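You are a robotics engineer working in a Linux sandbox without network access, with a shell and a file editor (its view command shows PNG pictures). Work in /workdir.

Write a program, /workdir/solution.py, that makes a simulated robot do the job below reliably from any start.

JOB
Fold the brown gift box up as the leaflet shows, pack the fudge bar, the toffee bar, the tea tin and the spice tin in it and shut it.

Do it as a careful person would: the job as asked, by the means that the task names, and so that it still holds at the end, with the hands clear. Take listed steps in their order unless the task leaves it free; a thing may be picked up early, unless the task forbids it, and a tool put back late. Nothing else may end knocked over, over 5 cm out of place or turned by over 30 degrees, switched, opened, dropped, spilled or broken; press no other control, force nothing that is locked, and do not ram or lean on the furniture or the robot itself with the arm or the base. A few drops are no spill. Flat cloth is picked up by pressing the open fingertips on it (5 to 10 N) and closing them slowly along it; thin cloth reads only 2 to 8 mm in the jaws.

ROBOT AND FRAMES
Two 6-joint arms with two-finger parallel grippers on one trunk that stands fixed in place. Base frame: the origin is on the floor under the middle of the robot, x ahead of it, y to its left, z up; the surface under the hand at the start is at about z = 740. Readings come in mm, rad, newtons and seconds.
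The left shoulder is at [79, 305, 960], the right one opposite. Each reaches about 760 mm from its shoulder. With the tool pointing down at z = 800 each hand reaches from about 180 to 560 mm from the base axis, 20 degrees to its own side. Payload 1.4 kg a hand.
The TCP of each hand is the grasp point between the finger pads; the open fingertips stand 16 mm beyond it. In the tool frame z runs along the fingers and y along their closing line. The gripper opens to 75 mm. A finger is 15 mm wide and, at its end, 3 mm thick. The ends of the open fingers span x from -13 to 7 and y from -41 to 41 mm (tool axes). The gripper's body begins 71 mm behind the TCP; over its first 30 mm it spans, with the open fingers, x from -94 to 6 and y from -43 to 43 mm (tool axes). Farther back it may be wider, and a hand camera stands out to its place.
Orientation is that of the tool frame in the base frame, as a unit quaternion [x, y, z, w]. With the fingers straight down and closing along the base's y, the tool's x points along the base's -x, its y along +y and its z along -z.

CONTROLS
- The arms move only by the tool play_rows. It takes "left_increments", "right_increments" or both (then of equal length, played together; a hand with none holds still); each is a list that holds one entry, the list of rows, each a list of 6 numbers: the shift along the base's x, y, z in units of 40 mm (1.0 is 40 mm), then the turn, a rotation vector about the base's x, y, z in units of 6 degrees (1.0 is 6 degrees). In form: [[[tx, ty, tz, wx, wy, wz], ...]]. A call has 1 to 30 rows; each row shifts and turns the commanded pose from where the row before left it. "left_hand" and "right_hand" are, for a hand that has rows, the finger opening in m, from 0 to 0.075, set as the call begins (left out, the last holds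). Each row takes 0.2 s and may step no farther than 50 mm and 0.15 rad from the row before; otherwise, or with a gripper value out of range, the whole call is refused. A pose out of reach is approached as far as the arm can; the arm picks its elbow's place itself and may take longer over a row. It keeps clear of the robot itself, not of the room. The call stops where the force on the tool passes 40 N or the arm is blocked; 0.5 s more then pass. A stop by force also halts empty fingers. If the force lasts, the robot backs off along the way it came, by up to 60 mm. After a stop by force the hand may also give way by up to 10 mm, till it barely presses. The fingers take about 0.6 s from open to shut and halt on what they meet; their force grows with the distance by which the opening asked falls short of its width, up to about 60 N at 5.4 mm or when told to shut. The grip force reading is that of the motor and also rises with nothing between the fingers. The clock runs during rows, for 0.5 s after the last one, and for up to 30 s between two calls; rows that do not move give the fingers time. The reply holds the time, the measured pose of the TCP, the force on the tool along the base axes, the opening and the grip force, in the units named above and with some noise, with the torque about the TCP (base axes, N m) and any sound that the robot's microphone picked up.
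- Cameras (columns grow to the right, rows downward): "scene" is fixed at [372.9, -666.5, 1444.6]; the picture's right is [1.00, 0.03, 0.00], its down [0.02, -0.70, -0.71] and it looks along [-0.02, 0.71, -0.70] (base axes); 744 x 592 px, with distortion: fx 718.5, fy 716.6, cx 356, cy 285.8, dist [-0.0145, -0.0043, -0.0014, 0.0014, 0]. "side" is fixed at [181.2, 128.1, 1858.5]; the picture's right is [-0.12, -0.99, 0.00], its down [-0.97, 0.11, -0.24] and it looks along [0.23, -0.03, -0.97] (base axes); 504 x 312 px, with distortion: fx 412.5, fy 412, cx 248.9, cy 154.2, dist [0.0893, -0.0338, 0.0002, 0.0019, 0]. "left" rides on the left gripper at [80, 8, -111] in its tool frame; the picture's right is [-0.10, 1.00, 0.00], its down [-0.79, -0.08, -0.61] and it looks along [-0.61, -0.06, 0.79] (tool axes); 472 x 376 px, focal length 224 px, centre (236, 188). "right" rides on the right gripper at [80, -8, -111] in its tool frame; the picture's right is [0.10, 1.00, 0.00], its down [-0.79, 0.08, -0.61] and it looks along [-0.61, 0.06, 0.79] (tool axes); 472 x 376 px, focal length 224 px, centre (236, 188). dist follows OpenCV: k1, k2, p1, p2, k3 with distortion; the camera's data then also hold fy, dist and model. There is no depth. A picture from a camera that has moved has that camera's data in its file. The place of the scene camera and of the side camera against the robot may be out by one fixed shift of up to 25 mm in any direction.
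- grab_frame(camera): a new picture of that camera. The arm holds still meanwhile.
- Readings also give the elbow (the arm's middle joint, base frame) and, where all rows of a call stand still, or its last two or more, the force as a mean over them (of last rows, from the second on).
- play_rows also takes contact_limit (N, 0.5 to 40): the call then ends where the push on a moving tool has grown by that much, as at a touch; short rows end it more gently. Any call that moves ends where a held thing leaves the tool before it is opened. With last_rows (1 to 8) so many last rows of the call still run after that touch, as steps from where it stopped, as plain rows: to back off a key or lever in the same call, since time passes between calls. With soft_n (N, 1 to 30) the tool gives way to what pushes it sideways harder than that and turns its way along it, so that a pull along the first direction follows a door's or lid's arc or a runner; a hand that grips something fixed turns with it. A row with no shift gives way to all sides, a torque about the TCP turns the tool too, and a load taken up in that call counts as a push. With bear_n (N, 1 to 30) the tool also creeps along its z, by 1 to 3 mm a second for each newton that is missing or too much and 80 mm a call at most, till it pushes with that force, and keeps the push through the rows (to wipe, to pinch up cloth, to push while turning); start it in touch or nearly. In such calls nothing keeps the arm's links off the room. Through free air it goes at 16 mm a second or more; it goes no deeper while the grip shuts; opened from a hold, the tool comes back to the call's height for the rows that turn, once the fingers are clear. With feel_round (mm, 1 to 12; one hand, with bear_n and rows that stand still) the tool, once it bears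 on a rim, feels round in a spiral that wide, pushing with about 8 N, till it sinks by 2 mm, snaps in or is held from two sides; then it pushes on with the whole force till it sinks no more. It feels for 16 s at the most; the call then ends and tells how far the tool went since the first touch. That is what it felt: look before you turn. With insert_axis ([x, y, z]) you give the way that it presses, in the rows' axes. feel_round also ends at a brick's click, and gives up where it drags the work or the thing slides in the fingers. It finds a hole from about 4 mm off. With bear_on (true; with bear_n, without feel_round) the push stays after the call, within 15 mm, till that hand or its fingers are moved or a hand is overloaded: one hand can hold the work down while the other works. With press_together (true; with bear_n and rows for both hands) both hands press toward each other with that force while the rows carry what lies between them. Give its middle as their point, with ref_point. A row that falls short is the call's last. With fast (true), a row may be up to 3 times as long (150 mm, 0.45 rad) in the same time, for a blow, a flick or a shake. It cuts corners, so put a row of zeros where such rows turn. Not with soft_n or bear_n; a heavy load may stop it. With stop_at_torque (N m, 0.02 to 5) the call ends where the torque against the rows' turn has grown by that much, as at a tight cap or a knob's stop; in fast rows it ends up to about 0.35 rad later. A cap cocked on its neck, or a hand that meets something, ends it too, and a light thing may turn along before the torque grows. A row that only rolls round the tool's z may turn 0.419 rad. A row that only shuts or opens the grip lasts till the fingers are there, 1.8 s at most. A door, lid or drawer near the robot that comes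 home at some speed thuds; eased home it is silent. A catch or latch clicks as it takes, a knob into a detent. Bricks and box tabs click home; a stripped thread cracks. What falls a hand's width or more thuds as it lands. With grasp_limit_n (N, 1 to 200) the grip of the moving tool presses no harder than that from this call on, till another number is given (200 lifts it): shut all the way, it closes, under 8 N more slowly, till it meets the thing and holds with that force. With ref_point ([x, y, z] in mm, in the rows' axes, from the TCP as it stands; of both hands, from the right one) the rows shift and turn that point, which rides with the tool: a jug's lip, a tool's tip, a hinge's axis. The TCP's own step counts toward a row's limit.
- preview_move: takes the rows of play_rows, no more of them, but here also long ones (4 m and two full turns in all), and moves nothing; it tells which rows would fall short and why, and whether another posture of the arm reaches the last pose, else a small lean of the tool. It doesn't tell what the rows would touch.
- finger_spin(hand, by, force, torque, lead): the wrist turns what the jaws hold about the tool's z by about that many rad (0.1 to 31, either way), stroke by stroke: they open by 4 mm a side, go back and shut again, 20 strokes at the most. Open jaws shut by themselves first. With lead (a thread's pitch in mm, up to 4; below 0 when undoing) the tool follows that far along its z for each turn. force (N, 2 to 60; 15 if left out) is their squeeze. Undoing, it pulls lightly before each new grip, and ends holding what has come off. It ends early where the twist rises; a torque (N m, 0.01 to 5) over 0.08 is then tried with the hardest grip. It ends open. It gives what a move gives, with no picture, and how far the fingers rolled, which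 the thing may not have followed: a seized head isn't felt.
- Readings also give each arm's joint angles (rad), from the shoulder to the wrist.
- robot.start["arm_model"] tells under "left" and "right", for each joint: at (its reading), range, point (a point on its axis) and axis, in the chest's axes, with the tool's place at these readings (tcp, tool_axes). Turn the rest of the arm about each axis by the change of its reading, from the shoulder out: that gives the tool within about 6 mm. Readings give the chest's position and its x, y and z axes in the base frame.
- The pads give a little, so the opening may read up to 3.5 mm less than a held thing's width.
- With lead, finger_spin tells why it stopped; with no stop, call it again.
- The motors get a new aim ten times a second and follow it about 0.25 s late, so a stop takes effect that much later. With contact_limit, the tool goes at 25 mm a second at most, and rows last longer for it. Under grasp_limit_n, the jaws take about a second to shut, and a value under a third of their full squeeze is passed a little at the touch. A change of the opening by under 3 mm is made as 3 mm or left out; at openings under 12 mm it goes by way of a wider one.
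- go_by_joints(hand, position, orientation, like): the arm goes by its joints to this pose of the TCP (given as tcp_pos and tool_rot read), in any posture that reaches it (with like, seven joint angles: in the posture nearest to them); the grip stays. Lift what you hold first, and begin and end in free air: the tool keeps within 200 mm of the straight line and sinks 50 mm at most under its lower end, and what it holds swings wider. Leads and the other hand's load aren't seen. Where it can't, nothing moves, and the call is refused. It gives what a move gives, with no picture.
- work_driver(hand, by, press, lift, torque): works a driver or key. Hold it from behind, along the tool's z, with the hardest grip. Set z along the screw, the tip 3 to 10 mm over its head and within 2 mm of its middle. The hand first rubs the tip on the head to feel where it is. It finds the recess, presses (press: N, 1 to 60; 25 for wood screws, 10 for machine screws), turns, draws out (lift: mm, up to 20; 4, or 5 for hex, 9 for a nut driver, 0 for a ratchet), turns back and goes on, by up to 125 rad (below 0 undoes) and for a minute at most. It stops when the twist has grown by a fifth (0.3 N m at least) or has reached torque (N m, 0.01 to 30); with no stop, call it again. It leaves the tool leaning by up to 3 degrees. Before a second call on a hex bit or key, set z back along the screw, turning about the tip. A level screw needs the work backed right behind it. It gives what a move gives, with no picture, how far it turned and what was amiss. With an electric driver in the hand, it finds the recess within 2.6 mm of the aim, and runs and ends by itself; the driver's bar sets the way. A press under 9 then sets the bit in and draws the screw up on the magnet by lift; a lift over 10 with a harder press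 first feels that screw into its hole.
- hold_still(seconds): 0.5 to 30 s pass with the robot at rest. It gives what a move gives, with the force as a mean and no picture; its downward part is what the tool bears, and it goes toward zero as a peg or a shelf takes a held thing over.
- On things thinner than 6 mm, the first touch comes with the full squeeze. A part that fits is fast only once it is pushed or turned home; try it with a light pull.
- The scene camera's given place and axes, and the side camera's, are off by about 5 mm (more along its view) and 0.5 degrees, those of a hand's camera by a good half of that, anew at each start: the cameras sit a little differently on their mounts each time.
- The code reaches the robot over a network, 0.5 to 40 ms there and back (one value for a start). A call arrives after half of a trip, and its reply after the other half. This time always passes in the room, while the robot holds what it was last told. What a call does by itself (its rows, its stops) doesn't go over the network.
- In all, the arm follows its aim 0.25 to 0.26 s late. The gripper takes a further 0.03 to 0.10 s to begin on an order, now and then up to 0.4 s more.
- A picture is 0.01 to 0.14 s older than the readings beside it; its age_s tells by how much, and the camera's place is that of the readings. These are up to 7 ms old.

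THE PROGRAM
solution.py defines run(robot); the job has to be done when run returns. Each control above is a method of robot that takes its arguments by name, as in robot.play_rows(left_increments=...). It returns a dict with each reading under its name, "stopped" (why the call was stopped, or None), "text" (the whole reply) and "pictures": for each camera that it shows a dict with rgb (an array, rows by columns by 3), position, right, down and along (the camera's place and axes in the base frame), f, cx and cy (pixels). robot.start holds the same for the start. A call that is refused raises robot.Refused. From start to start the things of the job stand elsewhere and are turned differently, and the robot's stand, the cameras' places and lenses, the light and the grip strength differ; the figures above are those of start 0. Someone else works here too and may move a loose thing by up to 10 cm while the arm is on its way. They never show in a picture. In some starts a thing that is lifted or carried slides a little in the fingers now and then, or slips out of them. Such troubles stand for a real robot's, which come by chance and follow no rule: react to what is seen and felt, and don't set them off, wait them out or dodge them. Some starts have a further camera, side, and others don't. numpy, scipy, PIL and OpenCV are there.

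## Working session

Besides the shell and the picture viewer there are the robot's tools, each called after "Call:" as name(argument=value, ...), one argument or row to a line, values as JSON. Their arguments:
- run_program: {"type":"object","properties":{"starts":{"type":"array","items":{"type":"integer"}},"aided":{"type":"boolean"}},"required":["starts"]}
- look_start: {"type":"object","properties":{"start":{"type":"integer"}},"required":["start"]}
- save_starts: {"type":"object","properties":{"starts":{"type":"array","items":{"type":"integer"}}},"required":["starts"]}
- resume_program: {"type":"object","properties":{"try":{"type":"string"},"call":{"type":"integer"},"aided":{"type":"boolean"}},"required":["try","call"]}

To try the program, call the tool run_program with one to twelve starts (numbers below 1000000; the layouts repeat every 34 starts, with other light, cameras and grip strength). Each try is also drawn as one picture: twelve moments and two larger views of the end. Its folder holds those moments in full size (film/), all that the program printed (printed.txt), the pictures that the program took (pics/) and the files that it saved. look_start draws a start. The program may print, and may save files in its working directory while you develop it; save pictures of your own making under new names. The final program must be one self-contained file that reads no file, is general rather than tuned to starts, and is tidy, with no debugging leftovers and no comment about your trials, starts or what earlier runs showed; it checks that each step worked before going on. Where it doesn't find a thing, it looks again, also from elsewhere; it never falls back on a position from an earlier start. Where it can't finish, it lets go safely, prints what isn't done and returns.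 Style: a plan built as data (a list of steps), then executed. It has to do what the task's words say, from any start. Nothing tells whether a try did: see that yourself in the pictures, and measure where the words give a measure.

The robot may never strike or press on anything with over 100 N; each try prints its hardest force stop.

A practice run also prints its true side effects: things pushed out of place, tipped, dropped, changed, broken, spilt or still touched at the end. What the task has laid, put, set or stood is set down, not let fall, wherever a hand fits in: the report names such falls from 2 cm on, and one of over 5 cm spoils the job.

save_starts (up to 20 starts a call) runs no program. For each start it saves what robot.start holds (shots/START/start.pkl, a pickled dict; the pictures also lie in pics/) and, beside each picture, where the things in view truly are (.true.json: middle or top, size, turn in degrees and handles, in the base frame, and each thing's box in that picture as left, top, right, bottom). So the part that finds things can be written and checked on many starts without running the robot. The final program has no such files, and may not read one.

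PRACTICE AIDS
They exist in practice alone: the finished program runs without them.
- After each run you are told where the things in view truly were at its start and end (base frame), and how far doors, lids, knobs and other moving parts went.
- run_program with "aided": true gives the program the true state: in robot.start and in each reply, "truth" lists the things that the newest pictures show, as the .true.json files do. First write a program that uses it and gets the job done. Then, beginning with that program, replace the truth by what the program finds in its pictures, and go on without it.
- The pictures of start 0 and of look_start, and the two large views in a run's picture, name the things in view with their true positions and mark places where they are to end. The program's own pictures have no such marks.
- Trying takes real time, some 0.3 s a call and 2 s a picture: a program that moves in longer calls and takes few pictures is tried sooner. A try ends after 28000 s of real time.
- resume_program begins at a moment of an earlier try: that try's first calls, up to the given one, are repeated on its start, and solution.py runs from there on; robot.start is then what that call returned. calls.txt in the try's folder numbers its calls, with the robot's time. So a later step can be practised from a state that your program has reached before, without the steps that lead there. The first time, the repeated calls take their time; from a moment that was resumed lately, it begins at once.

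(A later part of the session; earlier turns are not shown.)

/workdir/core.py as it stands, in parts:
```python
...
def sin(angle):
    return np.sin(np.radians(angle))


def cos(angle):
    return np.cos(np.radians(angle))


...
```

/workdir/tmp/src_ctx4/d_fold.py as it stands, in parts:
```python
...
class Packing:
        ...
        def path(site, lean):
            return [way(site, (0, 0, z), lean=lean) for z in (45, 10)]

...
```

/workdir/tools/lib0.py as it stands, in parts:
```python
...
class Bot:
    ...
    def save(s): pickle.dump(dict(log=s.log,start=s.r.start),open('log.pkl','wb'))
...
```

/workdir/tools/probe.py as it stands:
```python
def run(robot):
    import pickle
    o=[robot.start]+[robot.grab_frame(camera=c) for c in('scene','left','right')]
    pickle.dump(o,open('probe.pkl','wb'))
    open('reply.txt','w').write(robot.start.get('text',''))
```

View /workdir/runs/059_start214/film.png

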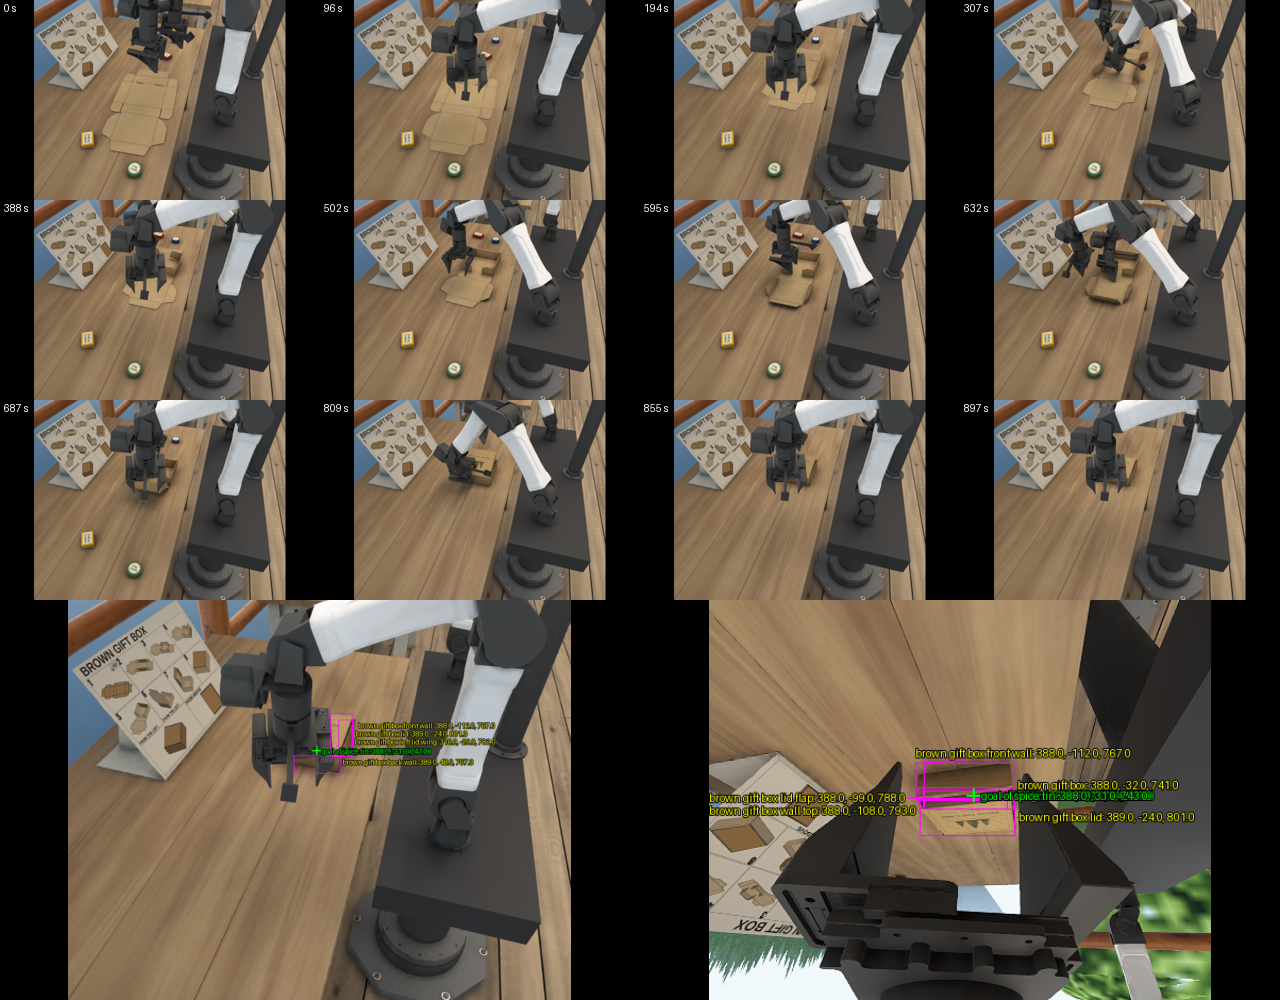

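```bash
cd /workdir && for d in runs/05[1-8]_* runs/060_*; do [ -f $d/trace.txt ] || continue; grep -B5 -A1 '^!! .*\(pack\|make room\)' $d/trace.txt | grep -v '   grip' | cut -c1-130 | sed "s/^/$(basename $d | sed s/_start/_/) /"; done | head -120
```

```text
051_49 51 hover:1259 r e1,0,0 F0,0,2 w75 
051_49    spot 52 tof 5,-2
051_49 53 carry:1274 r e-1,-1,0 F0,1,2 w75 tof:(382,-88,751,0)
051_49 54 carry:1275 r e-1,-2,-1 F-3,-1,2 w75 tof:(380,-72,751,0)
051_49 55 carry:1276 r e-2,-3,-3 F-1,1,2 w0 
051_49 !! 55 make room: the toffee bar is not between the fingers
051_49 56 let_go:1355 r e-2,-1,-3 F1,2,1 w0 
051_49 --
051_49    spot 571 spi 7,-2
051_49 572 carry:1274 r e-7,2,-4 F-5,2,0 w75 
051_49 573 carry:1275 r e-1,0,-1 F0,-1,2 w75 
051_49 574 carry:1276 r e-2,0,-4 F-2,2,1 w50 
051_49 575 carry:1280 r e33,-164,2 F1,0,0 w19 spi:(456,-279,751,0) stopped in row 12 (right hand): the held thing left the tool; the comm
051_49 !! 577 pack the spice tin: the right hand was held up
051_49 578 let_go:1355 r e0,0,0 F0,0,0 w0 
053_107 485 hover:1321 r e1,-6,1 F1,-1,2 w75 
053_107    spot 486 tof 2,-3
053_107 487 carry:1336 r e-2,-4,-1 F-5,2,1 w75 tof:(446,-510,751,0)
053_107 488 carry:1337 r e-3,-2,-1 F0,0,1 w75 
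053_107 489 carry:1338 r e-4,-2,-8 F0,0,2 w0 
053_107 !! 489 pack the toffee bar: the toffee bar is not between the fingers
053_107 490 let_go:1417 r e0,-1,0 F4,-3,4 w0 
054_114 525 hover:1325 r e3,1,2 F1,0,2 w75 
054_114    spot 526 tof 5,4
054_114 527 carry:1340 r e1,1,3 F-15,0,1 w75 tof:(802,-296,750,0)
054_114 528 carry:1341 r e0,0,3 F1,0,2 w75 
054_114 529 carry:1342 r e0,0,-3 F-2,0,0 w0 
054_114 !! 529 pack the toffee bar: the toffee bar is not between the fingers
054_114 530 let_go:1421 l e0,0,0 F2,1,0 w75 
054_114 --
054_114 535 park:846<let_go r e2,2,8 F-12,0,-4 w0 
054_114 536 park:846<let_go r e1,-1,1 F3,0,1 w75 
054_114    spot 537 tof 2,3 tea -3,-1 spi 5,0 fud -2,-3
054_114 538 overlook:764 l e0,1,0 F-3,2,-1 w0 
054_114    look 540 inspect:768<take_sto err 1,1,0
054_114 !! 540 pack the toffee bar: the toffee bar cannot be reached
054_114 541 let_go:1421 l e0,1,0 F-4,2,0 w0 
054_114 --
054_114 545 park:846<let_go l e1,2,1 F3,0,0 w75 
054_114 546 park:846<let_go r e0,2,-1 F-4,1,0 w75 
054_114    spot 547 tof 2,3 tea -2,-1 spi 5,0 fud -2,-3
054_114 548 overlook:764 l e-1,-2,0 F-1,1,-1 w0 
054_114    look 550 inspect:768<take_sto err 2,1,0
054_114 !! 550 pack the toffee bar: the toffee bar cannot be reached
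054_114 551 let_go:1421 l e-2,-1,0 F-3,3,-1 w0 
054_114 --
054_114 555 park:846<let_go l e1,0,0 F5,1,1 w75 
054_114 556 park:846<let_go r e0,-1,-2 F1,-1,2 w75 
054_114    spot 557 tof 2,3 tea -3,-1 spi 5,0 fud -2,-3
054_114 558 overlook:764 l e-1,0,1 F-3,3,0 w0 
054_114    look 560 inspect:768<take_sto err 1,1,0
054_114 !! 560 pack the toffee bar: the toffee bar cannot be reached
054_114 561 let_go:1421 l e0,0,0 F-2,2,0 w0 
054_118 548 hover:1325 l e0,2,3 F0,0,2 w75 
054_118    spot 549 tea 3,-1
054_118 550 carry:1340 l e0,2,3 F-6,-1,0 w75 tea:(546,404,751,0)
054_118 551 carry:1341 l e0,1,1 F0,0,2 w75 tea:(585,404,751,0)
054_118 552 carry:1342 l e-1,1,-1 F-2,0,1 w1 
054_118 !! 552 pack the tea tin: the tea tin is not between the fingers
054_118 553 let_go:1421 r e1,0,0 F2,0,0 w75 
054_129 552 hover:1325 l e0,1,-1 F0,-1,2 w75 
054_129    spot 553 fud 3,2
054_129 554 carry:1340 l e0,1,-1 F-4,-2,2 w75 fud:(315,406,751,0)
054_129 555 carry:1341 l e-2,1,0 F1,-1,2 w75 
054_129 556 carry:1342 l e-3,0,-3 F0,0,1 w0 
054_129 !! 556 pack the fudge bar: the fudge bar is not between the fingers
054_129 557 let_go:1421 r e0,0,0 F3,0,2 w75 
055_114 525 hover:1358 r e1,1,0 F-2,0,2 w75 
055_114    spot 526 tof 4,4
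055_114 527 carry:1373 r e1,1,2 F-14,-1,1 w75 tof:(800,-296,750,0)
055_114 528 carry:1374 r e1,0,4 F-2,0,2 w75 
055_114 529 carry:1375 r e-1,-1,-5 F-3,0,1 w0 
055_114 !! 529 pack the toffee bar: the toffee bar is not between the fingers
055_114 530 let_go:1454 l e0,0,0 F4,1,1 w75 
055_114 --
055_114 567 rake:1332 r e-1,2,-2 F-12,1,3 w0 
055_114 568 rake:1333 r e-3,0,-10 F2,0,-2 w0 
055_114 569 park:852<rake r e-3,0,-6 F-3,0,-2 w0 
055_114 570 park:852<rake r e1,-1,0 F1,1,0 w74 
055_114    spot 571 tof 3,3
055_114 !! 571 pack the toffee bar: the toffee bar does not stay put
055_114 572 let_go:1454 l e1,0,0 F-2,0,0 w75 
055_114 --
055_114 630 pictures:672 l e0,0,0 F3,1,1 w0 
055_114    spot 631 tof -
055_114 632 pictures:672 l e-1,1,1 F5,0,2 w0 
055_114    spot 633 tof -
055_114 634 park:852<pictures l e-1,0,0 F2,0,1 w74 
055_114 !! 634 pack the toffee bar: the toffee bar is not in sight
055_114 635 let_go:1454 l e0,0,0 F1,0,0 w74 
055_114 --
055_114 669 pictures:672 l e0,-2,-2 F0,-1,0 w0 
055_114    spot 670 tof -
055_114 671 pictures:672 l e0,0,0 F2,1,1 w0 
055_114    spot 672 tof -
055_114 673 park:852<pictures l e-1,0,0 F0,-1,0 w75 
055_114 !! 673 pack the toffee bar: the toffee bar is not in sight
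055_114 674 let_go:1454 l e0,0,0 F2,0,1 w75 
056_114 525 hover:1358 r e2,2,1 F2,0,2 w75 
056_114    spot 526 tof 5,4
056_114 527 carry:1373 r e1,1,3 F-14,-1,2 w75 tof:(802,-296,750,0)
056_114 528 carry:1374 r e-1,1,1 F3,-1,1 w75 
056_114 529 carry:1375 r e-1,-1,-3 F-7,0,1 w0 
056_114 !! 529 pack the toffee bar: the toffee bar is not between the fingers
056_114 530 let_go:1454 l e0,0,0 F3,1,1 w75 
056_114 --
056_114 543 rake:1333 r e-3,-1,-10 F3,0,-3 w0 tof:(815,-350,750,0)
056_114 544 park:852<rake r e0,0,-6 F-2,0,-3 w0 
056_114 545 park:852<rake r e0,2,-1 F3,0,1 w75 
056_114    spot 546 tof 3,3
056_114 !! 546 pack the toffee bar: the toffee bar cannot be reached
056_114 547 let_go:1454 l e0,0,0 F1,1,0 w75 
056_114 --
056_114 552 park:852<let_go r e2,0,-2 F1,-1,2 w75 
056_114    spot 553 tof 3,3 tea -3,-1 spi 5,0 fud -2,-3
056_114 554 overlook:770 l e-1,2,0 F-2,2,-1 w0 
056_114    look 556 inspect:774<take_sto err 1,1,0
056_114 !! 556 pack the toffee bar: the toffee bar cannot be reached
056_114 557 let_go:1454 l e0,1,0 F-2,0,1 w0 
056_114 --
```

```bash
cd /workdir && cp tools/probe.py solution.py && sed -n '/^Sweet\|^SWEETS/,$p' src/b_see.py
```

```text
Sweet = namedtuple('Sweet', 'size round hues saturation')


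def both_ways(*half):
    return [*half, *[(-x, y) for x, y in reversed(half)]]


def cut_blank():
    """The panels of the flat blank. Its axes: x across from the near to the far side, y from the front toward the lid."""
    panels = {
        'floor': Panel(None, (0, 0), (0, 1), both_ways((84, -79.1), (84, 79.1))),
        'front wall': Panel('floor', (0, -79.1), (0, -1), both_ways((84, -130.1), (84, -79.1))),
        'wall top': Panel('front wall', (0, -130.1), (0, -1), both_ways((81, -136.8), (81, -130.1))),
        'inner wall': Panel('wall top', (0, -136.8), (0, -1),
                            both_ways((28, -185.5), (29.5, -188.3), (61.5, -188.3), (63, -185.5), (79, -185.5), (81, -136.8))),
        'back wall': Panel('floor', (0, 79.1), (0, 1), both_ways((84, 79.1), (84, 130.1))),
        'lid': Panel('back wall', (0, 130.1), (0, 1), both_ways((79.5, 130.1), (79.5, 278.2))),
        'flap': Panel('lid', (0, 278.2), (0, 1), both_ways((74, 278.2), (63, 320))),
    }
    side = [(84, -75.8), (135.4, -75.8), (135.4, 75.8), (84, 75.8)]
    ear = [(86, 75.8), (133, 75.8), (133, 114), (122, 133.5), (86, 133.5)]
    wing = [(79.5, 135), (86, 137), (96, 143), (105, 152), (114, 165), (122, 182), (122, 254), (79.5, 270)]
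    for where, x in (('near', -1), ('far', 1)):
        panels[where + ' side'] = Panel('floor', (84 * x, 0), (x, 0), np.multiply(side, (x, 1)))
        panels[where + ' wing'] = Panel('lid', (79.5 * x, 0), (x, 0), np.multiply(wing, (x, 1)))
        for end, y in (('front', -1), ('back', 1)):
            panels[f'{where} {end} ear'] = Panel(where + ' side', (0, 75.8 * y), (0, y), np.multiply(ear, (x, y)))
    return panels


PANELS = cut_blank()
RIM_PITCH = 4.5
SWEETS = {
    'fudge bar': Sweet((44, 62, 22), False, (30, 55), 0.62),
    'toffee bar': Sweet((44, 62, 22), False, (-15, 17), 0.5),
    'tea tin': Sweet((51, 51, 23), True, (70, 170), 0.25),
    'spice tin': Sweet((51, 51, 23), True, (200, 245), 0.31),
}


def panel_poses(angles):
    poses = {None: frame(origin=UP * CARD / 2)}
    for name, panel in PANELS.items():
        rotation, pivot = turn((panel.out[1], -panel.out[0], 0), angles[name]), np.array([*panel.crease, 0])
        poses[name] = poses[panel.parent] @ frame(rotation, pivot - rotation @ pivot)
    return np.array([poses[name] for name in PANELS])


def sample_rims():
    """Points along the edges of all panels, the edges' directions there, and the panels' numbers."""
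    samples = []
    for number, panel in enumerate(PANELS.values()):
        corners = np.pad(np.array(panel.outline, float), ((0, 0), (0, 1)))
        for first, second in zip(corners, np.roll(corners, 1, 0)):
            count = int(norm(second - first) / RIM_PITCH)
            samples += [(first + (second - first) * (k + 0.5) / count, unit(second - first), number) for k in range(count)]
    return [np.array(column) for column in zip(*samples)]


RIM, RIM_WAY, RIM_PANEL = sample_rims()


# ---------------------------------------------------------------- seeing

Match = namedtuple('Match', 'box angles camera spread seen missed strain')
Sighting = namedtuple('Sighting', 'site misfit')
FOCUS = frame(origin=(0, 0, 180))
WORK_AREA = np.array(list(product(range(240, 700, 20), range(-400, 401, 20), [TABLE])))


class Picture:
    def __init__(self, data):
        self.rgb = data['rgb']
        self.focal, self.middle = np.array([data['f'], data.get('fy', data['f'])]), np.array([data['cx'], data['cy']]) - 0.5
        self.distortion = data.get('dist', np.zeros(5))
        self.given = self.pose = camera_pose(data)
        self.play = (15, 0.5)
        smooth = cv2.GaussianBlur(self.rgb.astype(np.float32), (0, 0), 0.7)
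        self.hue, self.saturation, self.value = cv2.cvtColor(smooth, cv2.COLOR_RGB2HSV).transpose(2, 0, 1)
        red, green, blue = np.log(smooth + 4).transpose(2, 0, 1)
        self.cardness, self.warmth = 2.6 * green - 1.6 * red - blue, red - blue
        spots = self.project(WORK_AREA)
        self.table_warmth = np.percentile([0.45, *read_at(self.warmth, spots[self.shows(spots)])], 85)

    def is_brown(self, warmth):
        """Whether a colour can be that of the card or the table."""
        return (warmth > max(self.table_warmth - 0.29, 0.15)) & (warmth < self.table_warmth + 0.46)

    def pixels(self, points):
        """Where points in the camera's axes are shown."""
        x, y = (points[..., k] / np.maximum(points[..., 2], 10) for k in (0, 1))
        (k1, k2, p1, p2, k3), r = self.distortion, np.minimum(x * x + y * y, 1)
        gain = 1 + r * (k1 + r * (k2 + r * k3)) + 2 * (p1 * y + p2 * x)
        return np.stack([x * gain + p2 * r, y * gain + p1 * r], -1) * self.focal + self.middle

    def project(self, points):
        return self.pixels(place(inverse(self.pose), points))

    def shows(self, pixels, border=4):
        return ((pixels > border) & (pixels < np.array(self.rgb.shape[1::-1]) - 1 - border)).all(-1)

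    def cast(self, points, height=0):
        """Where the lines of sight through points meet a level over the table."""
        eye = self.pose[:3, 3]
        return eye + (points - eye) * (eye[2] - TABLE - height) / np.maximum(eye[2] - points[..., 2:], 1)


def read_at(layer, pixels, order=1):
    return map_coordinates(layer, [pixels[..., 1], pixels[..., 0]], order=order, mode='nearest')


def silhouette(shape, poses, to_pixels):
    mask = np.zeros(shape, np.uint8)
    for pose, panel in zip(poses, PANELS.values()):
        for height in (-CARD / 2, 0, CARD / 2):
            corners = to_pixels(place(pose, [(*corner, height) for corner in panel.outline]))
            cv2.fillPoly(mask, [np.round(corners * 8).astype(np.int32)], 1, shift=3)
    return mask


def search_box(picture, box, angles, turns, radius):
    """The best place for the box within a radius, by the contrast along its outline."""
    cell, half = 4, 100
    count = half + int(radius / cell)
    grid = np.stack(np.meshgrid(*[np.arange(-count, count + 1) * cell] * 2, [0]), -1)[:, :, 0] + box[:3, 3]
    pixels = picture.project(grid)
    usable = (picture.shows(pixels) & picture.is_brown(read_at(picture.warmth, pixels))).astype(np.float32)
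    values = read_at(cv2.GaussianBlur(picture.cardness, (0, 0), 1), pixels)
    level = np.median(values[usable > 0]) if usable.any() else 0
    values = np.clip(values - level, -0.12, 0.12) * usable
    values -= cv2.GaussianBlur(values, (0, 0), 5) / (cv2.GaussianBlur(usable, (0, 0), 5) + 1e-3) * usable
    found, poses = [], panel_poses(angles)
    for angle in turns:
        turned = nudged(box, (0, 0, angle))
        mask = silhouette((2 * half + 1,) * 2, turned @ poses, lambda points: (picture.cast(points) - box[:3, 3])[:, :2] / cell + half)
        _, score, _, spot = cv2.minMaxLoc(cv2.matchTemplate(values, mask.astype(np.float32), cv2.TM_CCORR))
        found.append((frame(origin=(*(np.array(spot) + half - count) * cell, 0)) @ turned, score))
    return max(found, key=lambda entry: entry[1])[0]


def trace_outline(picture, poses, reach):
    """Follows the expected outline and finds the true edge within reach pixels of it.

    Gives the samples' points and panels, the outward normals in the picture, how far out the edge is (nan if unseen),
    and each sample's worth, which is less where several edges lie in one line of sight.
    """
    mask = silhouette(picture.cardness.shape, poses, picture.pixels)
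    middle, ahead, above = (picture.pixels(place_each(poses[RIM_PANEL], RIM + step)) for step in (0, RIM_WAY, UP))
    along = unit(ahead - middle)
    normal, depth = along[:, ::-1] * (1, -1), norm(above - middle)[:, None] * CARD / 2 + 2
    normal *= np.where(read_at(mask, middle + normal * depth, 0), -1, 1)[:, None]
    points = RIM + np.sign(((above - middle) * normal).sum(1))[:, None] * UP * CARD / 2
    spots = picture.pixels(place_each(poses[RIM_PANEL], points))
    covered = np.array([read_at(mask, spots + normal * k, 0) for k in (-6, -3, 2, 4, 7)]).T
    keep = picture.shows(spots, 6) & (covered == (1, 1, 0, 0, 0)).all(1)
    points, panels, spots, normal, along, pitch = (each[keep] for each in (points, RIM_PANEL, spots, normal, along, norm(ahead - middle)))
    steps = np.arange(-reach - 6, reach + 7)
    strips = spots[:, None, None] + normal[:, None, None] * steps[:, None, None] + along[:, None, None] * np.arange(-2, 3)[:, None]
    profile, warmth = read_at(picture.cardness, strips).mean(2), read_at(picture.warmth, strips).mean(2)
    foreign = maximum_filter1d(~picture.is_brown(warmth), 7, axis=1)[:, 6:-6]
    blur = 3 if reach > 10 else 1.6
    drop = -gaussian_filter1d(profile, blur, order=1, axis=1)[:, 6:-6] * blur * 2.5
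    peaks = (drop[:, 1:-1] >= drop[:, :-2]) & (drop[:, 1:-1] > drop[:, 2:]) & (drop[:, 1:-1] > 0.025) & ~foreign[:, 1:-1]
    best = (peaks * np.minimum(drop[:, 1:-1], 0.09) * (1 - 0.4 * (steps[7:-7] / reach) ** 2)).argmax(1) + 1
    before, top, after = (drop[np.arange(len(best)), best + k] for k in (-1, 0, 1))
    offset = np.where(peaks.any(1), best - reach + 0.5 * (before - after) / np.minimum(before - 2 * top + after, -1e-9), np.nan)
    keep = peaks.any(1) & (abs(offset) < 2) | ~foreign[:, reach] | peaks.any(1) & (reach > 10)
    lengthwise, crosswise = (abs(axis @ spots.T - (axis * spots).sum(1)[:, None]) for axis in (along, normal))
    layers = (np.maximum(1 - lengthwise / (RIM_PITCH * pitch[:, None] + 0.01), 0) * (crosswise < 4)).sum(1)
    return points[keep], panels[keep], normal[keep], offset[keep], np.minimum(2 / layers, 1)[keep]


def match_box(pictures, box, angles, loose=(), box_play=(30, 10), reaches=(20, 14, 9, 6, 4), slack=1):
    """Fits the box's place, the angles of the loose panels and the cameras' poses to the outline in some pictures."""
    play = np.concatenate([box_play[:1], box_play, [15] * len(loose), *[np.repeat(p.play, 3) * slack for p in pictures]]) + 1e-3
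    values, shared = np.zeros(len(play)), 3 + len(loose)

    def state(values, number=0):
        moved = nudged(box, values)
        bent = {**angles, **{name: angles[name] + more for name, more in zip(loose, values[3:])}}
        camera = pictures[number].pose @ FOCUS @ twist(values[shared + 6 * number:][:6]) @ inverse(FOCUS)
        return moved, bent, camera, inverse(camera) @ moved @ panel_poses(bent)

    def measure(number, reach):
        picture, own = pictures[number], np.r_[:shared, shared + 6 * number + np.arange(6)]
        points, panels, normal, offset, worth = trace_outline(picture, state(values, number)[3], reach)
        shown = [(picture.pixels(place_each(state(values + step, number)[3][panels], points)) * normal).sum(1)
                 for step in (0, *np.eye(len(play))[own] / 10)]
        return (shown[1:] - shown[0]).T @ np.eye(len(play))[own] * 10, offset, worth

    for reach in reaches:
        slopes, offset, worth = map(np.concatenate, zip(*(measure(number, reach) for number in range(len(pictures)))))
        found, offset, change = np.isfinite(offset), np.nan_to_num(offset), np.zeros(len(play))
        for scale in np.geomspace(reach / 2, max(reach / 8, 0.7), 6):
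            weights = found / (1 + ((offset - slopes @ change) / scale) ** 2) / (4 * scale) ** 2
            sharpness = slopes.T @ (slopes * weights[:, None]) + np.diag(play ** -2)
            change = np.linalg.solve(sharpness, slopes.T @ (weights * offset) - values / play ** 2)
        values = values + change
    good = found & (abs(offset - slopes @ change) < 1.8)
    return Match(*state(values)[:3], np.linalg.inv(sharpness), worth @ good, worth @ ~good, ((values / play)[shared:] ** 2).sum())


def merit(match):
    return match.seen - match.missed - 3 * match.strain


def sight_cut_edge(picture, box, angles, panel):
    """The angle of a side, an ear or a wing by its upper edge, where the open flutes of the card look speckled."""
    speckle = abs(cv2.cornerMinEigenVal(picture.value / np.percentile(picture.value[:200], 70), 5)) ** 0.5
    number, choices = list(PANELS).index(panel), range(-70, 135) if panel.endswith('ear') else range(25, 120)
    edge, slips = RIM[(RIM_PANEL == number) & (abs(RIM[:, 0]) > 121)], np.outer(range(-4, 5), box[:3, 1])[:, None]
    points = np.array([place(box @ panel_poses({**angles, panel: angle})[number], edge) + slips for angle in choices])
    pixels = picture.project(points)
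    scores = (np.tanh(read_at(speckle, pixels) / 0.1) * picture.shows(pixels)).mean(2).max(1)
    require(scores.max() > 1.5 * np.median(scores), f'the {panel} is not in sight')
    return choices[scores.argmax()]


def corners_of(sweet):
    turns = np.arange(0, 360, 15)
    plan = np.c_[cos(turns), sin(turns)] if sweet.round else np.array(list(product((-1, 1), repeat=2)))
    return np.array([(x / 2, y / 2, z) for x, y in plan for z in (0, 1)]) * sweet.size


def patches_of(picture, sweet):
    """The outlines of the patches of a sweet's colour, for several limits of saturation."""
    tinted = ((picture.hue - sweet.hues[0]) % 360 < np.ptp(sweet.hues)) & (picture.value > 20)
    for limit in sweet.saturation + np.linspace(-0.1, 0.1, 5):
        mask = cv2.morphologyEx(np.uint8(tinted & (picture.saturation > limit)), cv2.MORPH_CLOSE, np.ones((3, 3)))
        yield from (outline[:, 0] for outline in cv2.findContours(mask, cv2.RETR_LIST, cv2.CHAIN_APPROX_NONE)[0] if len(outline) > 40)


def sight_sweet(picture, sweet):
    """The sites of the patches that have a sweet's colour and shape; one without the white label has to fit closely."""
    turns, corners, found = np.arange(0, 360, 10), corners_of(sweet), []
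    ways, label = np.array([cos(turns), sin(turns)]), list(product(range(-12, 13, 4), range(-12, 13, 4), sweet.size[2:]))
    pale = picture.value * (1 - picture.saturation)
    for outline in patches_of(picture, sweet):
        ray = picture.pose[:3, :3] @ (*(outline.mean(0) - picture.middle) / picture.focal, 1)
        depth = (picture.pose[2, 3] - TABLE - 12) / max(-ray[2], 0.01)
        spot, scale, extent = picture.pose[:3, 3] + ray * depth, depth / picture.focal[0], (outline @ ways).max(0) + 0.3
        if not (140 < spot[0] < 820 and abs(spot[1]) < 720 and 35 < np.ptp(outline, 0).max() * scale < 120):
            continue

        def errors(values):
            return ((picture.project(place(on_table(*values), corners)) @ ways).max(0) - extent) * scale

        fits = [least_squares(errors, (*spot[:2], yaw), loss='soft_l1', max_nfev=15) for yaw in (10, 70, 130)[2 * sweet.round:]]
        best = min(fits, key=lambda fit: fit.cost)
        top = picture.project(place(on_table(*best.x), label))
        white = (read_at(picture.saturation, top) < 0.33) & (read_at(pale, top) > 1.5 * np.percentile(read_at(pale, outline), 40))
        found.append(Sighting(on_table(*best.x), abs(best.fun).mean() + 6 * (white.mean() < 0.4)))
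    return sorted((sighting for sighting in found if sighting.misfit < 7.5), key=lambda sighting: sighting.misfit)
```

Call:
resume_program(
  try="059_start215",
  call=500,
  aided=true,
)

```text
start 215: the program ran to its end; ended at 760 s after 3 calls; force stops 0; side effects: gb tea is still touched; picture: runs/062_start215/film.png
truly, at the start (base frame, mm): brown gift box middle [453.0, 37.0, 741.0], turned -153.0 degrees; fudge bar middle [328.0, 367.0, 751.0], turned 136.0 degrees; brown gift box inside top [454.0, 36.0, 743.0], turned -153.0 degrees; toffee bar middle [347.0, -279.0, 751.0], turned -11.0 degrees; tea tin middle [450.0, 433.0, 751.0], turned -53.0 degrees; spice tin middle [282.0, -441.0, 751.0], turned 99.0 degrees; brown gift box inner wall middle [380.0, 182.0, 741.0], turned to -0.0 degrees (shut 90.0, open 0.0); brown gift box wall top middle [393.0, 156.0, 741.0], turned to -0.0 degrees (shut 90.0, open 0.0); brown gift box front wall middle [406.0, 131.0, 741.0], turned to -0.0 degrees (shut 90.0, open 0.0); brown gift box right back ear middle [403.0, -105.0, 741.0], turned to 0.0 degrees (shut 90.0, open 0.0); brown gift box right side middle [356.0, -12.0, 741.0], turned to -0.0 degrees (shut 90.0, open 0.0); brown gift box right front ear middle [308.0, 81.0, 741.0], turned to -0.0 degrees (shut 90.0, open 0.0); brown gift box left front ear middle [504.0, 180.0, 741.0], turned to -0.0 degrees (shut 90.0, open 0.0); brown gift box right lid wing middle [459.0, -193.0, 741.0], turned to 0.0 degrees (shut 90.0, open 0.0); brown gift box back wall middle [501.0, -56.0, 741.0], turned to -0.0 degrees (shut 90.0, open 0.0); brown gift box left side middle [551.0, 87.0, 741.0], turned to -0.0 degrees (shut 90.0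, open 0.0)
truly, at the end (base frame, mm): brown gift box middle [385.0, 30.0, 741.0], turned -180.0 degrees; fudge bar middle [345.0, 62.0, 754.0], turned 90.0 degrees; brown gift box inside top [385.0, 29.0, 743.0], turned -180.0 degrees; toffee bar middle [419.0, -4.0, 754.0], turned 90.0 degrees; tea tin middle [476.0, 384.0, 751.0], turned -55.0 degrees; spice tin middle [282.0, -441.0, 751.0], turned 99.0 degrees; brown gift box lid flap middle [385.0, -215.0, 865.0], turned to 69.2 degrees (shut 90.0, open 0.0); brown gift box right lid wing middle [306.0, -148.0, 825.0], turned to 91.6 degrees (shut 90.0, open 0.0); brown gift box lid middle [385.0, -156.0, 807.0], turned to -0.3 degrees (shut 90.0, open 0.0); brown gift box left lid wing middle [463.0, -148.0, 825.0], turned to 93.8 degrees (shut 90.0, open 0.0); brown gift box back wall middle [385.0, -71.0, 755.0], turned to 31.5 degrees (shut 90.0, open 0.0); brown gift box left front ear middle [439.0, 106.0, 767.0], turned to 89.6 degrees (shut 90.0, open 0.0); brown gift box front wall middle [384.0, 110.0, 767.0], turned to 89.4 degrees (shut 90.0, open 0.0); brown gift box right back ear middle [329.0, -47.0, 767.0], turned to 87.4 degrees (shut 90.0, open 0.0); brown gift box wall top middle [384.0, 106.0, 793.0], turned to 89.5 degrees (shut 90.0, open 0.0); brown gift box inner wall middle [384.0, 103.0, 767.0], turned to 89.7 degrees (shut 90.0, open 0.0)
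truly, parts that move: brown gift box inner wall turns from 90 (shut) to 0 (open) degrees: -0 at the start, -0 to 111.5 on the way, 89.7 at the end; brown gift box wall top turns from 90 (shut) to 0 (open) degrees: -0 at the start, -0 to 97.9 on the way, 89.5 at the end; brown gift box front wall turns from 90 (shut) to 0 (open) degrees: -0 at the start, -0 to 90.5 on the way, 89.4 at the end; brown gift box right back ear turns from 90 (shut) to 0 (open) degrees: 0 at the start, -78.5 to 171.8 on the way, 87.4 at the end; brown gift box right side turns from 90 (shut) to 0 (open) degrees: -0 at the start, -0 to 161.1 on the way, 90.3 at the end; brown gift box right front ear turns from 90 (shut) to 0 (open) degrees: -0 at the start, -78.5 to 169.2 on the way, 89.6 at the end; brown gift box left front ear turns from 90 (shut) to 0 (open) degrees: -0 at the start, -75.7 to 172 on the way, 89.6 at the end; brown gift box right lid wing turns from 90 (shut) to 0 (open) degrees: 0 at the start, 0 to 172 on the way, 91.6 at the end
```

```bash
cd /workdir && ls runs/062_start215/pics && cat runs/062_start215/reply.txt | cut -c1-200 && python -c "
from PIL import Image
import glob
f=sorted(glob.glob('runs/062_start215/pics/*left.png'))[-1]
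Image.open(f).resize((944,752)).save('tmp/m.png')"
```

```text
551_scene.json
551_scene.png
552_left.json
552_left.png
553_right.json
553_right.png
time_s: 759.7
left_tcp_pos: [448.7, 437.3, 778.6]
left_tool_rot: [-0.11, 0.989, 0.017, 0.093]
left_contact_force: [0.9, 0.5, 9.2]
left_ft_torque: [-0.32, -0.01, -0.01]
left_width: 75.0
left_grip_force: 0.0
left_joint angles: [-0.332, 0.731, 0.0, 1.641, 0.583, 1.564, -0.108]
left_elbow: [246.0, 363.9, 1157.0]
right_tcp_pos: [333.5, -325.2, 949.3]
right_tool_rot: [-0.584, 0.788, 0.098, 0.168]
right_contact_force: [3.0, -0.2, 0.2]
right_ft_torque: [-0.02, 0.08, -0.04]
right_width: 75.0
right_grip_force: 0.2
right_joint angles: [-0.169, -0.052, 0.0, 1.983, 1.115, 1.19, -1.428]
right_elbow: [65.9, -300.9, 1224.1]
left joints allow a turn about the tool's z of: [1.92, -2.269]
chest position: [-0.1, 0.0, 960.0]
chest axes: [[1.0, 0.0, 0.0002], [0.0, 1.0, 0.0001], [-0.0002, -0.0001, 1.0]]
```

View /workdir/tmp/m.png

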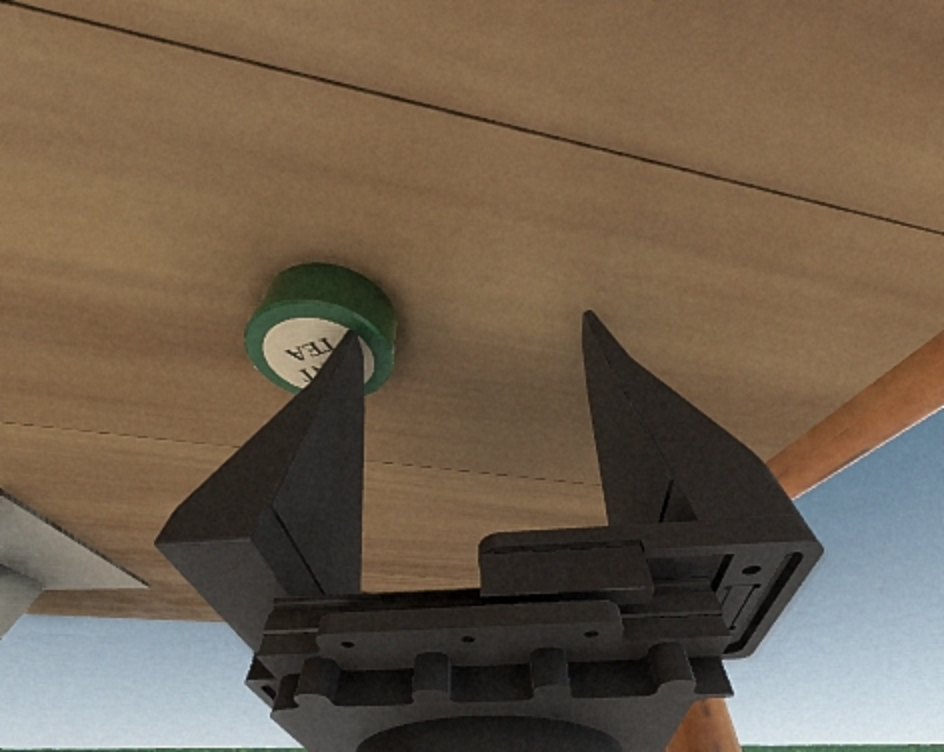

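```bash
cd /workdir && cp core.py solution.py && cat > tmp/placed.py <<'E'
import re,glob,numpy as np,os
rows=[]
for d in sorted(glob.glob('runs/05[2-4]_*')+glob.glob('runs/06[0-9]_*')+glob.glob('runs/07[0-9]_*')):
    if not os.path.exists(d+'/trace.txt'):continue
    B=None;S={};m=1;E={}
    for l in open(d+'/trace.txt'):
        if l.startswith('gauge'):m=float(l.split('mirror')[1].split()[0])
        for k,v in re.findall(r'(\w+):\(([^)]*)\)',l):
            v=[float(x) for x in v.split(',')]
            if k=='B':B=v
            else:S[k]=v
        g=re.match(r'\s+spot \d+ (\w+) (-?\d+),(-?\d+)$',l)
        if g:E[g[1]]=(int(g[2]),int(g[3])*int(m))
        if l.startswith('== 19'):
            c,s=np.cos(np.radians(B[2])),np.sin(np.radians(B[2]))
            o=[]
            for k in('fud','tof','tea','spi'):
                dx,dy=S[k][0]-B[0],S[k][1]-B[1];x,y=c*dx+s*dy,m*(-s*dx+c*dy)
                sl=min([(-36,-28),(36,-34),(36,32),(-36,38)],key=lambda q:np.hypot(q[0]-x,q[1]-y))
                rows.append((*sl,x-sl[0],y-sl[1],*E.get(k,(0,0))))
R=np.array(rows)
for sl in [(-36,-28),(36,-34),(36,32),(-36,38)]:
    r=R[(R[:,0]==sl[0])&(R[:,1]==sl[1])];print(sl,len(r),'mean',r[:,2:].mean(0).round(1),'sd',r[:,2:].std(0).round(1),'y range',r[:,3].min().round(),r[:,3].max().round(),'x',r[:,2].min().round(),r[:,2].max().round())
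E
python tmp/placed.py; for d in runs/05[2-4]_* runs/060_*; do [ -f $d/trace.txt ] || continue; echo -n "$(basename $d | sed s/.*start//):$(grep tuck_fla $d/trace.txt | sed -n 8p | awk '{print $4}' | cut -d, -f3) "; done; echo; grep "tuck_fla\|is_shut" runs/054_start118/trace.txt | tail -24 | cut -c1-120
```

```text
(-36, -28) 26 mean [-2.5 -2.2 -2.8 10.1] sd [1.6 1.9 3.3 4.2] y range -6.0 3.0 x -5.0 1.0
(36, -34) 26 mean [-2.  -2.  -0.3 10.5] sd [1.6 2.3 1.  2.6] y range -8.0 4.0 x -5.0 1.0
(36, 32) 26 mean [-2.1  0.3  0.2 -4.7] sd [2.4 1.8 1.2 1.2] y range -3.0 5.0 x -7.0 3.0
(-36, 38) 26 mean [-1.8  1.3 -0.3 -9.5] sd [2.2 2.2 1.  2.5] y range -3.0 6.0 x -8.0 4.0
63: 68:-6 69: 70:-8 71:-7 94:-6 107:-7 109:-6 110:-10 111:-7 112:-7 113:-7 114: 116:-7 114: 118:-24 120:-7 121:-8 122:-8 124:-8 126:-9 127:-7 129:-7 132:-8 133:-5 135:-8 214:-8 215:-8 220:-8 223:-9 
   look 580 is_shut:1254 err 1,9,0 BW 32/32 lid -1/-0 VISION
589 tuck_fla:1236 r e-3,-13,2 F-7,-5,2 w37 flap:110
590 tuck_fla:1237 r e-1,3,8 F-2,-6,3 w37 lid:33 flap:148
591 tuck_fla:1238 r e2,3,5 F-2,-5,7 w37 BW:86 lid:44 flap:140
592 tuck_fla:1239 l e-2,11,9 F-3,8,12 w70 BW:90 lid:41
593 tuck_fla:1240 r e-3,-6,-8 F0,-2,-3 w37 B:(387,-44,1,0) flap:107 fud:(417,-9,754,0) tof:(347,-69,754,0) tea:(347,-5,7
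594 tuck_fla:1241 l e-1,8,17 F-1,7,22 w71 
595 tuck_fla:1242 r e-3,-13,-11 F0,-2,1 w0 lid:55 flap:121
596 tuck_fla:1243 r e0,-29,-24 F1,-4,14 w0 BW:86 lid:78 flap:110
597 tuck_fla:1244 r e-3,-18,-19 F0,-2,-5 w0 BW:90 lid:59 flap:136
598 tuck_fla:1245 l e-5,0,0 F-1,1,-3 w70 BW:70 lid:50 flap:81 fw:89
   look 603 is_shut:1254 err 0,1,-1 BW 50/70 lid 37/39 VISION
   look 617 is_shut:1254 err 0,0,-1 BW 50/70 lid 37/39 VISION
626 tuck_fla:1236 r e2,-2,-2 F-4,-1,0 w37 
627 tuck_fla:1237 r e0,4,-1 F-3,-4,0 w37 flap:115
628 tuck_fla:1238 r e2,9,-1 F-1,-1,3 w37 lid:82 flap:108 fud:(418,-6,754,0) tea:(348,-2,754,0)
629 tuck_fla:1239 l e-2,6,-3 F-3,3,8 w70 BW:90 nbe:90
630 tuck_fla:1240 r e-1,1,-2 F0,1,-2 w37 lid:94 flap:86
631 tuck_fla:1241 l e-1,7,-3 F-1,2,15 w71 
632 tuck_fla:1242 r e-1,-1,-2 F1,2,0 w0 
633 tuck_fla:1243 r e-2,-5,-7 F0,0,16 w0 
634 tuck_fla:1244 r e-1,0,2 F1,-1,-1 w0 
635 tuck_fla:1245 l e-3,1,-2 F-1,1,-3 w70 BW:87 lid:88 flap:90
   look 640 is_shut:1254 err 1,0,-1 BW 90/87 lid 86/88
```

```bash
cd /workdir && cp tools/probe.py solution.py
```

```text
(no output)
```

Call:
resume_program(
  try="059_start214",
  call=519,
  aided=true,
)

```text
start 214: the program ran to its end; ended at 837 s after 3 calls; force stops 0; side effects: none; picture: runs/063_start214/film.png
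truly, at the start (base frame, mm): brown gift box middle [396.0, 134.0, 741.0], turned 5.0 degrees; fudge bar middle [525.0, 447.0, 751.0], turned -61.0 degrees; brown gift box inside top [396.0, 136.0, 743.0], turned 5.0 degrees; toffee bar middle [386.0, -196.0, 751.0], turned -25.0 degrees; tea tin middle [316.0, 513.0, 751.0], turned -8.0 degrees; spice tin middle [368.0, -387.0, 751.0], turned 88.0 degrees; brown gift box left front ear middle [296.0, 20.0, 741.0], turned to -0.0 degrees (shut 90.0, open 0.0); brown gift box wall top middle [408.0, 1.0, 741.0], turned to -0.0 degrees (shut 90.0, open 0.0); brown gift box inner wall middle [411.0, -27.0, 741.0], turned to -0.0 degrees (shut 90.0, open 0.0); brown gift box front wall middle [405.0, 30.0, 741.0], turned to -0.0 degrees (shut 90.0, open 0.0); brown gift box left side middle [287.0, 124.0, 741.0], turned to -0.0 degrees (shut 90.0, open 0.0); brown gift box left back ear middle [277.0, 228.0, 741.0], turned to 0.0 degrees (shut 90.0, open 0.0); brown gift box back wall middle [386.0, 239.0, 741.0], turned to -0.0 degrees (shut 90.0, open 0.0); brown gift box left lid wing middle [278.0, 332.0, 741.0], turned to 0.0 degrees (shut 90.0, open 0.0); brown gift box lid middle [377.0, 338.0, 741.0], turned to 0.0 degrees (shut 90.0, open 0.0); brown gift box right back ear middle [495.0, 248.0, 741.0], turned to 0.0 degrees (shut 90.0, open 0.0)
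truly, at the end (base frame, mm): brown gift box middle [389.0, -33.0, 741.0], turned -1.0 degrees; fudge bar middle [428.0, -1.0, 754.0], turned -90.0 degrees; brown gift box inside top [389.0, -32.0, 743.0], turned -1.0 degrees; toffee bar middle [351.0, -66.0, 754.0], turned 90.0 degrees; tea tin middle [355.0, 4.0, 754.0], turned -141.0 degrees; spice tin middle [426.0, -78.0, 754.0], turned -166.0 degrees; brown gift box lid flap middle [388.0, -100.0, 799.0], turned to 92.5 degrees (shut 90.0, open 0.0); brown gift box lid middle [389.0, -24.0, 806.0], turned to 82.6 degrees (shut 90.0, open 0.0); brown gift box wall top middle [388.0, -109.0, 793.0], turned to 89.3 degrees (shut 90.0, open 0.0); brown gift box inner wall middle [388.0, -106.0, 767.0], turned to 89.9 degrees (shut 90.0, open 0.0); brown gift box front wall middle [388.0, -113.0, 767.0], turned to 89.4 degrees (shut 90.0, open 0.0); brown gift box right lid wing middle [467.0, -32.0, 788.0], turned to 92.6 degrees (shut 90.0, open 0.0); brown gift box right front ear middle [443.0, -110.0, 767.0], turned to 89.6 degrees (shut 90.0, open 0.0); brown gift box left front ear middle [333.0, -109.0, 767.0], turned to 89.6 degrees (shut 90.0, open 0.0); brown gift box left lid wing middle [310.0, -30.0, 788.0], turned to 93.2 degrees (shut 90.0, open 0.0); brown gift box right side middle [473.0, -34.0, 767.0], turned to 89.2 degrees (shut 90.0, open 0.0)
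truly, parts that move: brown gift box left front ear turns from 90 (shut) to 0 (open) degrees: -0 at the start, -77 to 170.6 on the way, 89.6 at the end; brown gift box wall top turns from 90 (shut) to 0 (open) degrees: -0 at the start, -0 to 98 on the way, 89.3 at the end; brown gift box inner wall turns from 90 (shut) to 0 (open) degrees: -0 at the start, -0 to 113.9 on the way, 89.9 at the end; brown gift box front wall turns from 90 (shut) to 0 (open) degrees: -0 at the start, -0 to 90.5 on the way, 89.4 at the end; brown gift box left side turns from 90 (shut) to 0 (open) degrees: -0 at the start, -0 to 160.7 on the way, 90.5 at the end; brown gift box left back ear turns from 90 (shut) to 0 (open) degrees: 0 at the start, -77 to 171.8 on the way, 89.4 at the end; brown gift box back wall turns from 90 (shut) to 0 (open) degrees: -0 at the start, -1.7 to 90.5 on the way, 86.6 at the end; brown gift box left lid wing turns from 90 (shut) to 0 (open) degrees: 0 at the start, 0 to 172 on the way, 93.2 at the end
```

Call:
resume_program(
  try="059_start214",
  call=515,
  aided=true,
)

```text
start 214: the program ran to its end; ended at 825 s after 3 calls; force stops 0; side effects: giftbox lid is still touched; picture: runs/064_start214/film.png
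truly, at the start (base frame, mm): brown gift box middle [396.0, 134.0, 741.0], turned 5.0 degrees; fudge bar middle [525.0, 447.0, 751.0], turned -61.0 degrees; brown gift box inside top [396.0, 136.0, 743.0], turned 5.0 degrees; toffee bar middle [386.0, -196.0, 751.0], turned -25.0 degrees; tea tin middle [316.0, 513.0, 751.0], turned -8.0 degrees; spice tin middle [368.0, -387.0, 751.0], turned 88.0 degrees; brown gift box left front ear middle [296.0, 20.0, 741.0], turned to -0.0 degrees (shut 90.0, open 0.0); brown gift box wall top middle [408.0, 1.0, 741.0], turned to -0.0 degrees (shut 90.0, open 0.0); brown gift box inner wall middle [411.0, -27.0, 741.0], turned to -0.0 degrees (shut 90.0, open 0.0); brown gift box front wall middle [405.0, 30.0, 741.0], turned to -0.0 degrees (shut 90.0, open 0.0); brown gift box left side middle [287.0, 124.0, 741.0], turned to -0.0 degrees (shut 90.0, open 0.0); brown gift box left back ear middle [277.0, 228.0, 741.0], turned to 0.0 degrees (shut 90.0, open 0.0); brown gift box back wall middle [386.0, 239.0, 741.0], turned to -0.0 degrees (shut 90.0, open 0.0); brown gift box left lid wing middle [278.0, 332.0, 741.0], turned to 0.0 degrees (shut 90.0, open 0.0); brown gift box lid middle [377.0, 338.0, 741.0], turned to 0.0 degrees (shut 90.0, open 0.0); brown gift box right back ear middle [495.0, 248.0, 741.0], turned to 0.0 degrees (shut 90.0, open 0.0)
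truly, at the end (base frame, mm): brown gift box middle [388.0, -31.0, 741.0], turned 0.0 degrees; fudge bar middle [426.0, 2.0, 754.0], turned -90.0 degrees; brown gift box inside top [388.0, -29.0, 743.0], turned 0.0 degrees; toffee bar middle [350.0, -64.0, 754.0], turned 90.0 degrees; tea tin middle [353.0, 7.0, 754.0], turned -140.0 degrees; spice tin middle [425.0, -76.0, 755.0], turned -166.0 degrees; brown gift box back wall middle [388.0, 48.0, 767.0], turned to 90.5 degrees (shut 90.0, open 0.0); brown gift box wall top middle [387.0, -107.0, 793.0], turned to 89.5 degrees (shut 90.0, open 0.0); brown gift box lid flap middle [387.0, -100.0, 787.0], turned to 95.0 degrees (shut 90.0, open 0.0); brown gift box inner wall middle [387.0, -103.0, 767.0], turned to 89.8 degrees (shut 90.0, open 0.0); brown gift box front wall middle [387.0, -110.0, 767.0], turned to 89.4 degrees (shut 90.0, open 0.0); brown gift box right back ear middle [444.0, 45.0, 767.0], turned to 90.0 degrees (shut 90.0, open 0.0); brown gift box left back ear middle [333.0, 45.0, 767.0], turned to 90.1 degrees (shut 90.0, open 0.0); brown gift box lid middle [388.0, -26.0, 800.0], turned to 83.4 degrees (shut 90.0, open 0.0); brown gift box right front ear middle [442.0, -107.0, 767.0], turned to 89.6 degrees (shut 90.0, open 0.0); brown gift box left front ear middle [333.0, -106.0, 767.0], turned to 89.6 degrees (shut 90.0, open 0.0)
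truly, parts that move: brown gift box left front ear turns from 90 (shut) to 0 (open) degrees: -0 at the start, -77 to 170.6 on the way, 89.6 at the end; brown gift box wall top turns from 90 (shut) to 0 (open) degrees: -0 at the start, -0 to 98 on the way, 89.5 at the end; brown gift box inner wall turns from 90 (shut) to 0 (open) degrees: -0 at the start, -0 to 113.9 on the way, 89.8 at the end; brown gift box front wall turns from 90 (shut) to 0 (open) degrees: -0 at the start, -0 to 90.5 on the way, 89.4 at the end; brown gift box left side turns from 90 (shut) to 0 (open) degrees: -0 at the start, -0 to 160.7 on the way, 90.5 at the end; brown gift box left back ear turns from 90 (shut) to 0 (open) degrees: 0 at the start, -77 to 171.8 on the way, 90.1 at the end; brown gift box back wall turns from 90 (shut) to 0 (open) degrees: -0 at the start, -1.7 to 90.5 on the way, 90.5 at the end; brown gift box left lid wing turns from 90 (shut) to 0 (open) degrees: 0 at the start, 0 to 172 on the way, 93.2 at the end
```

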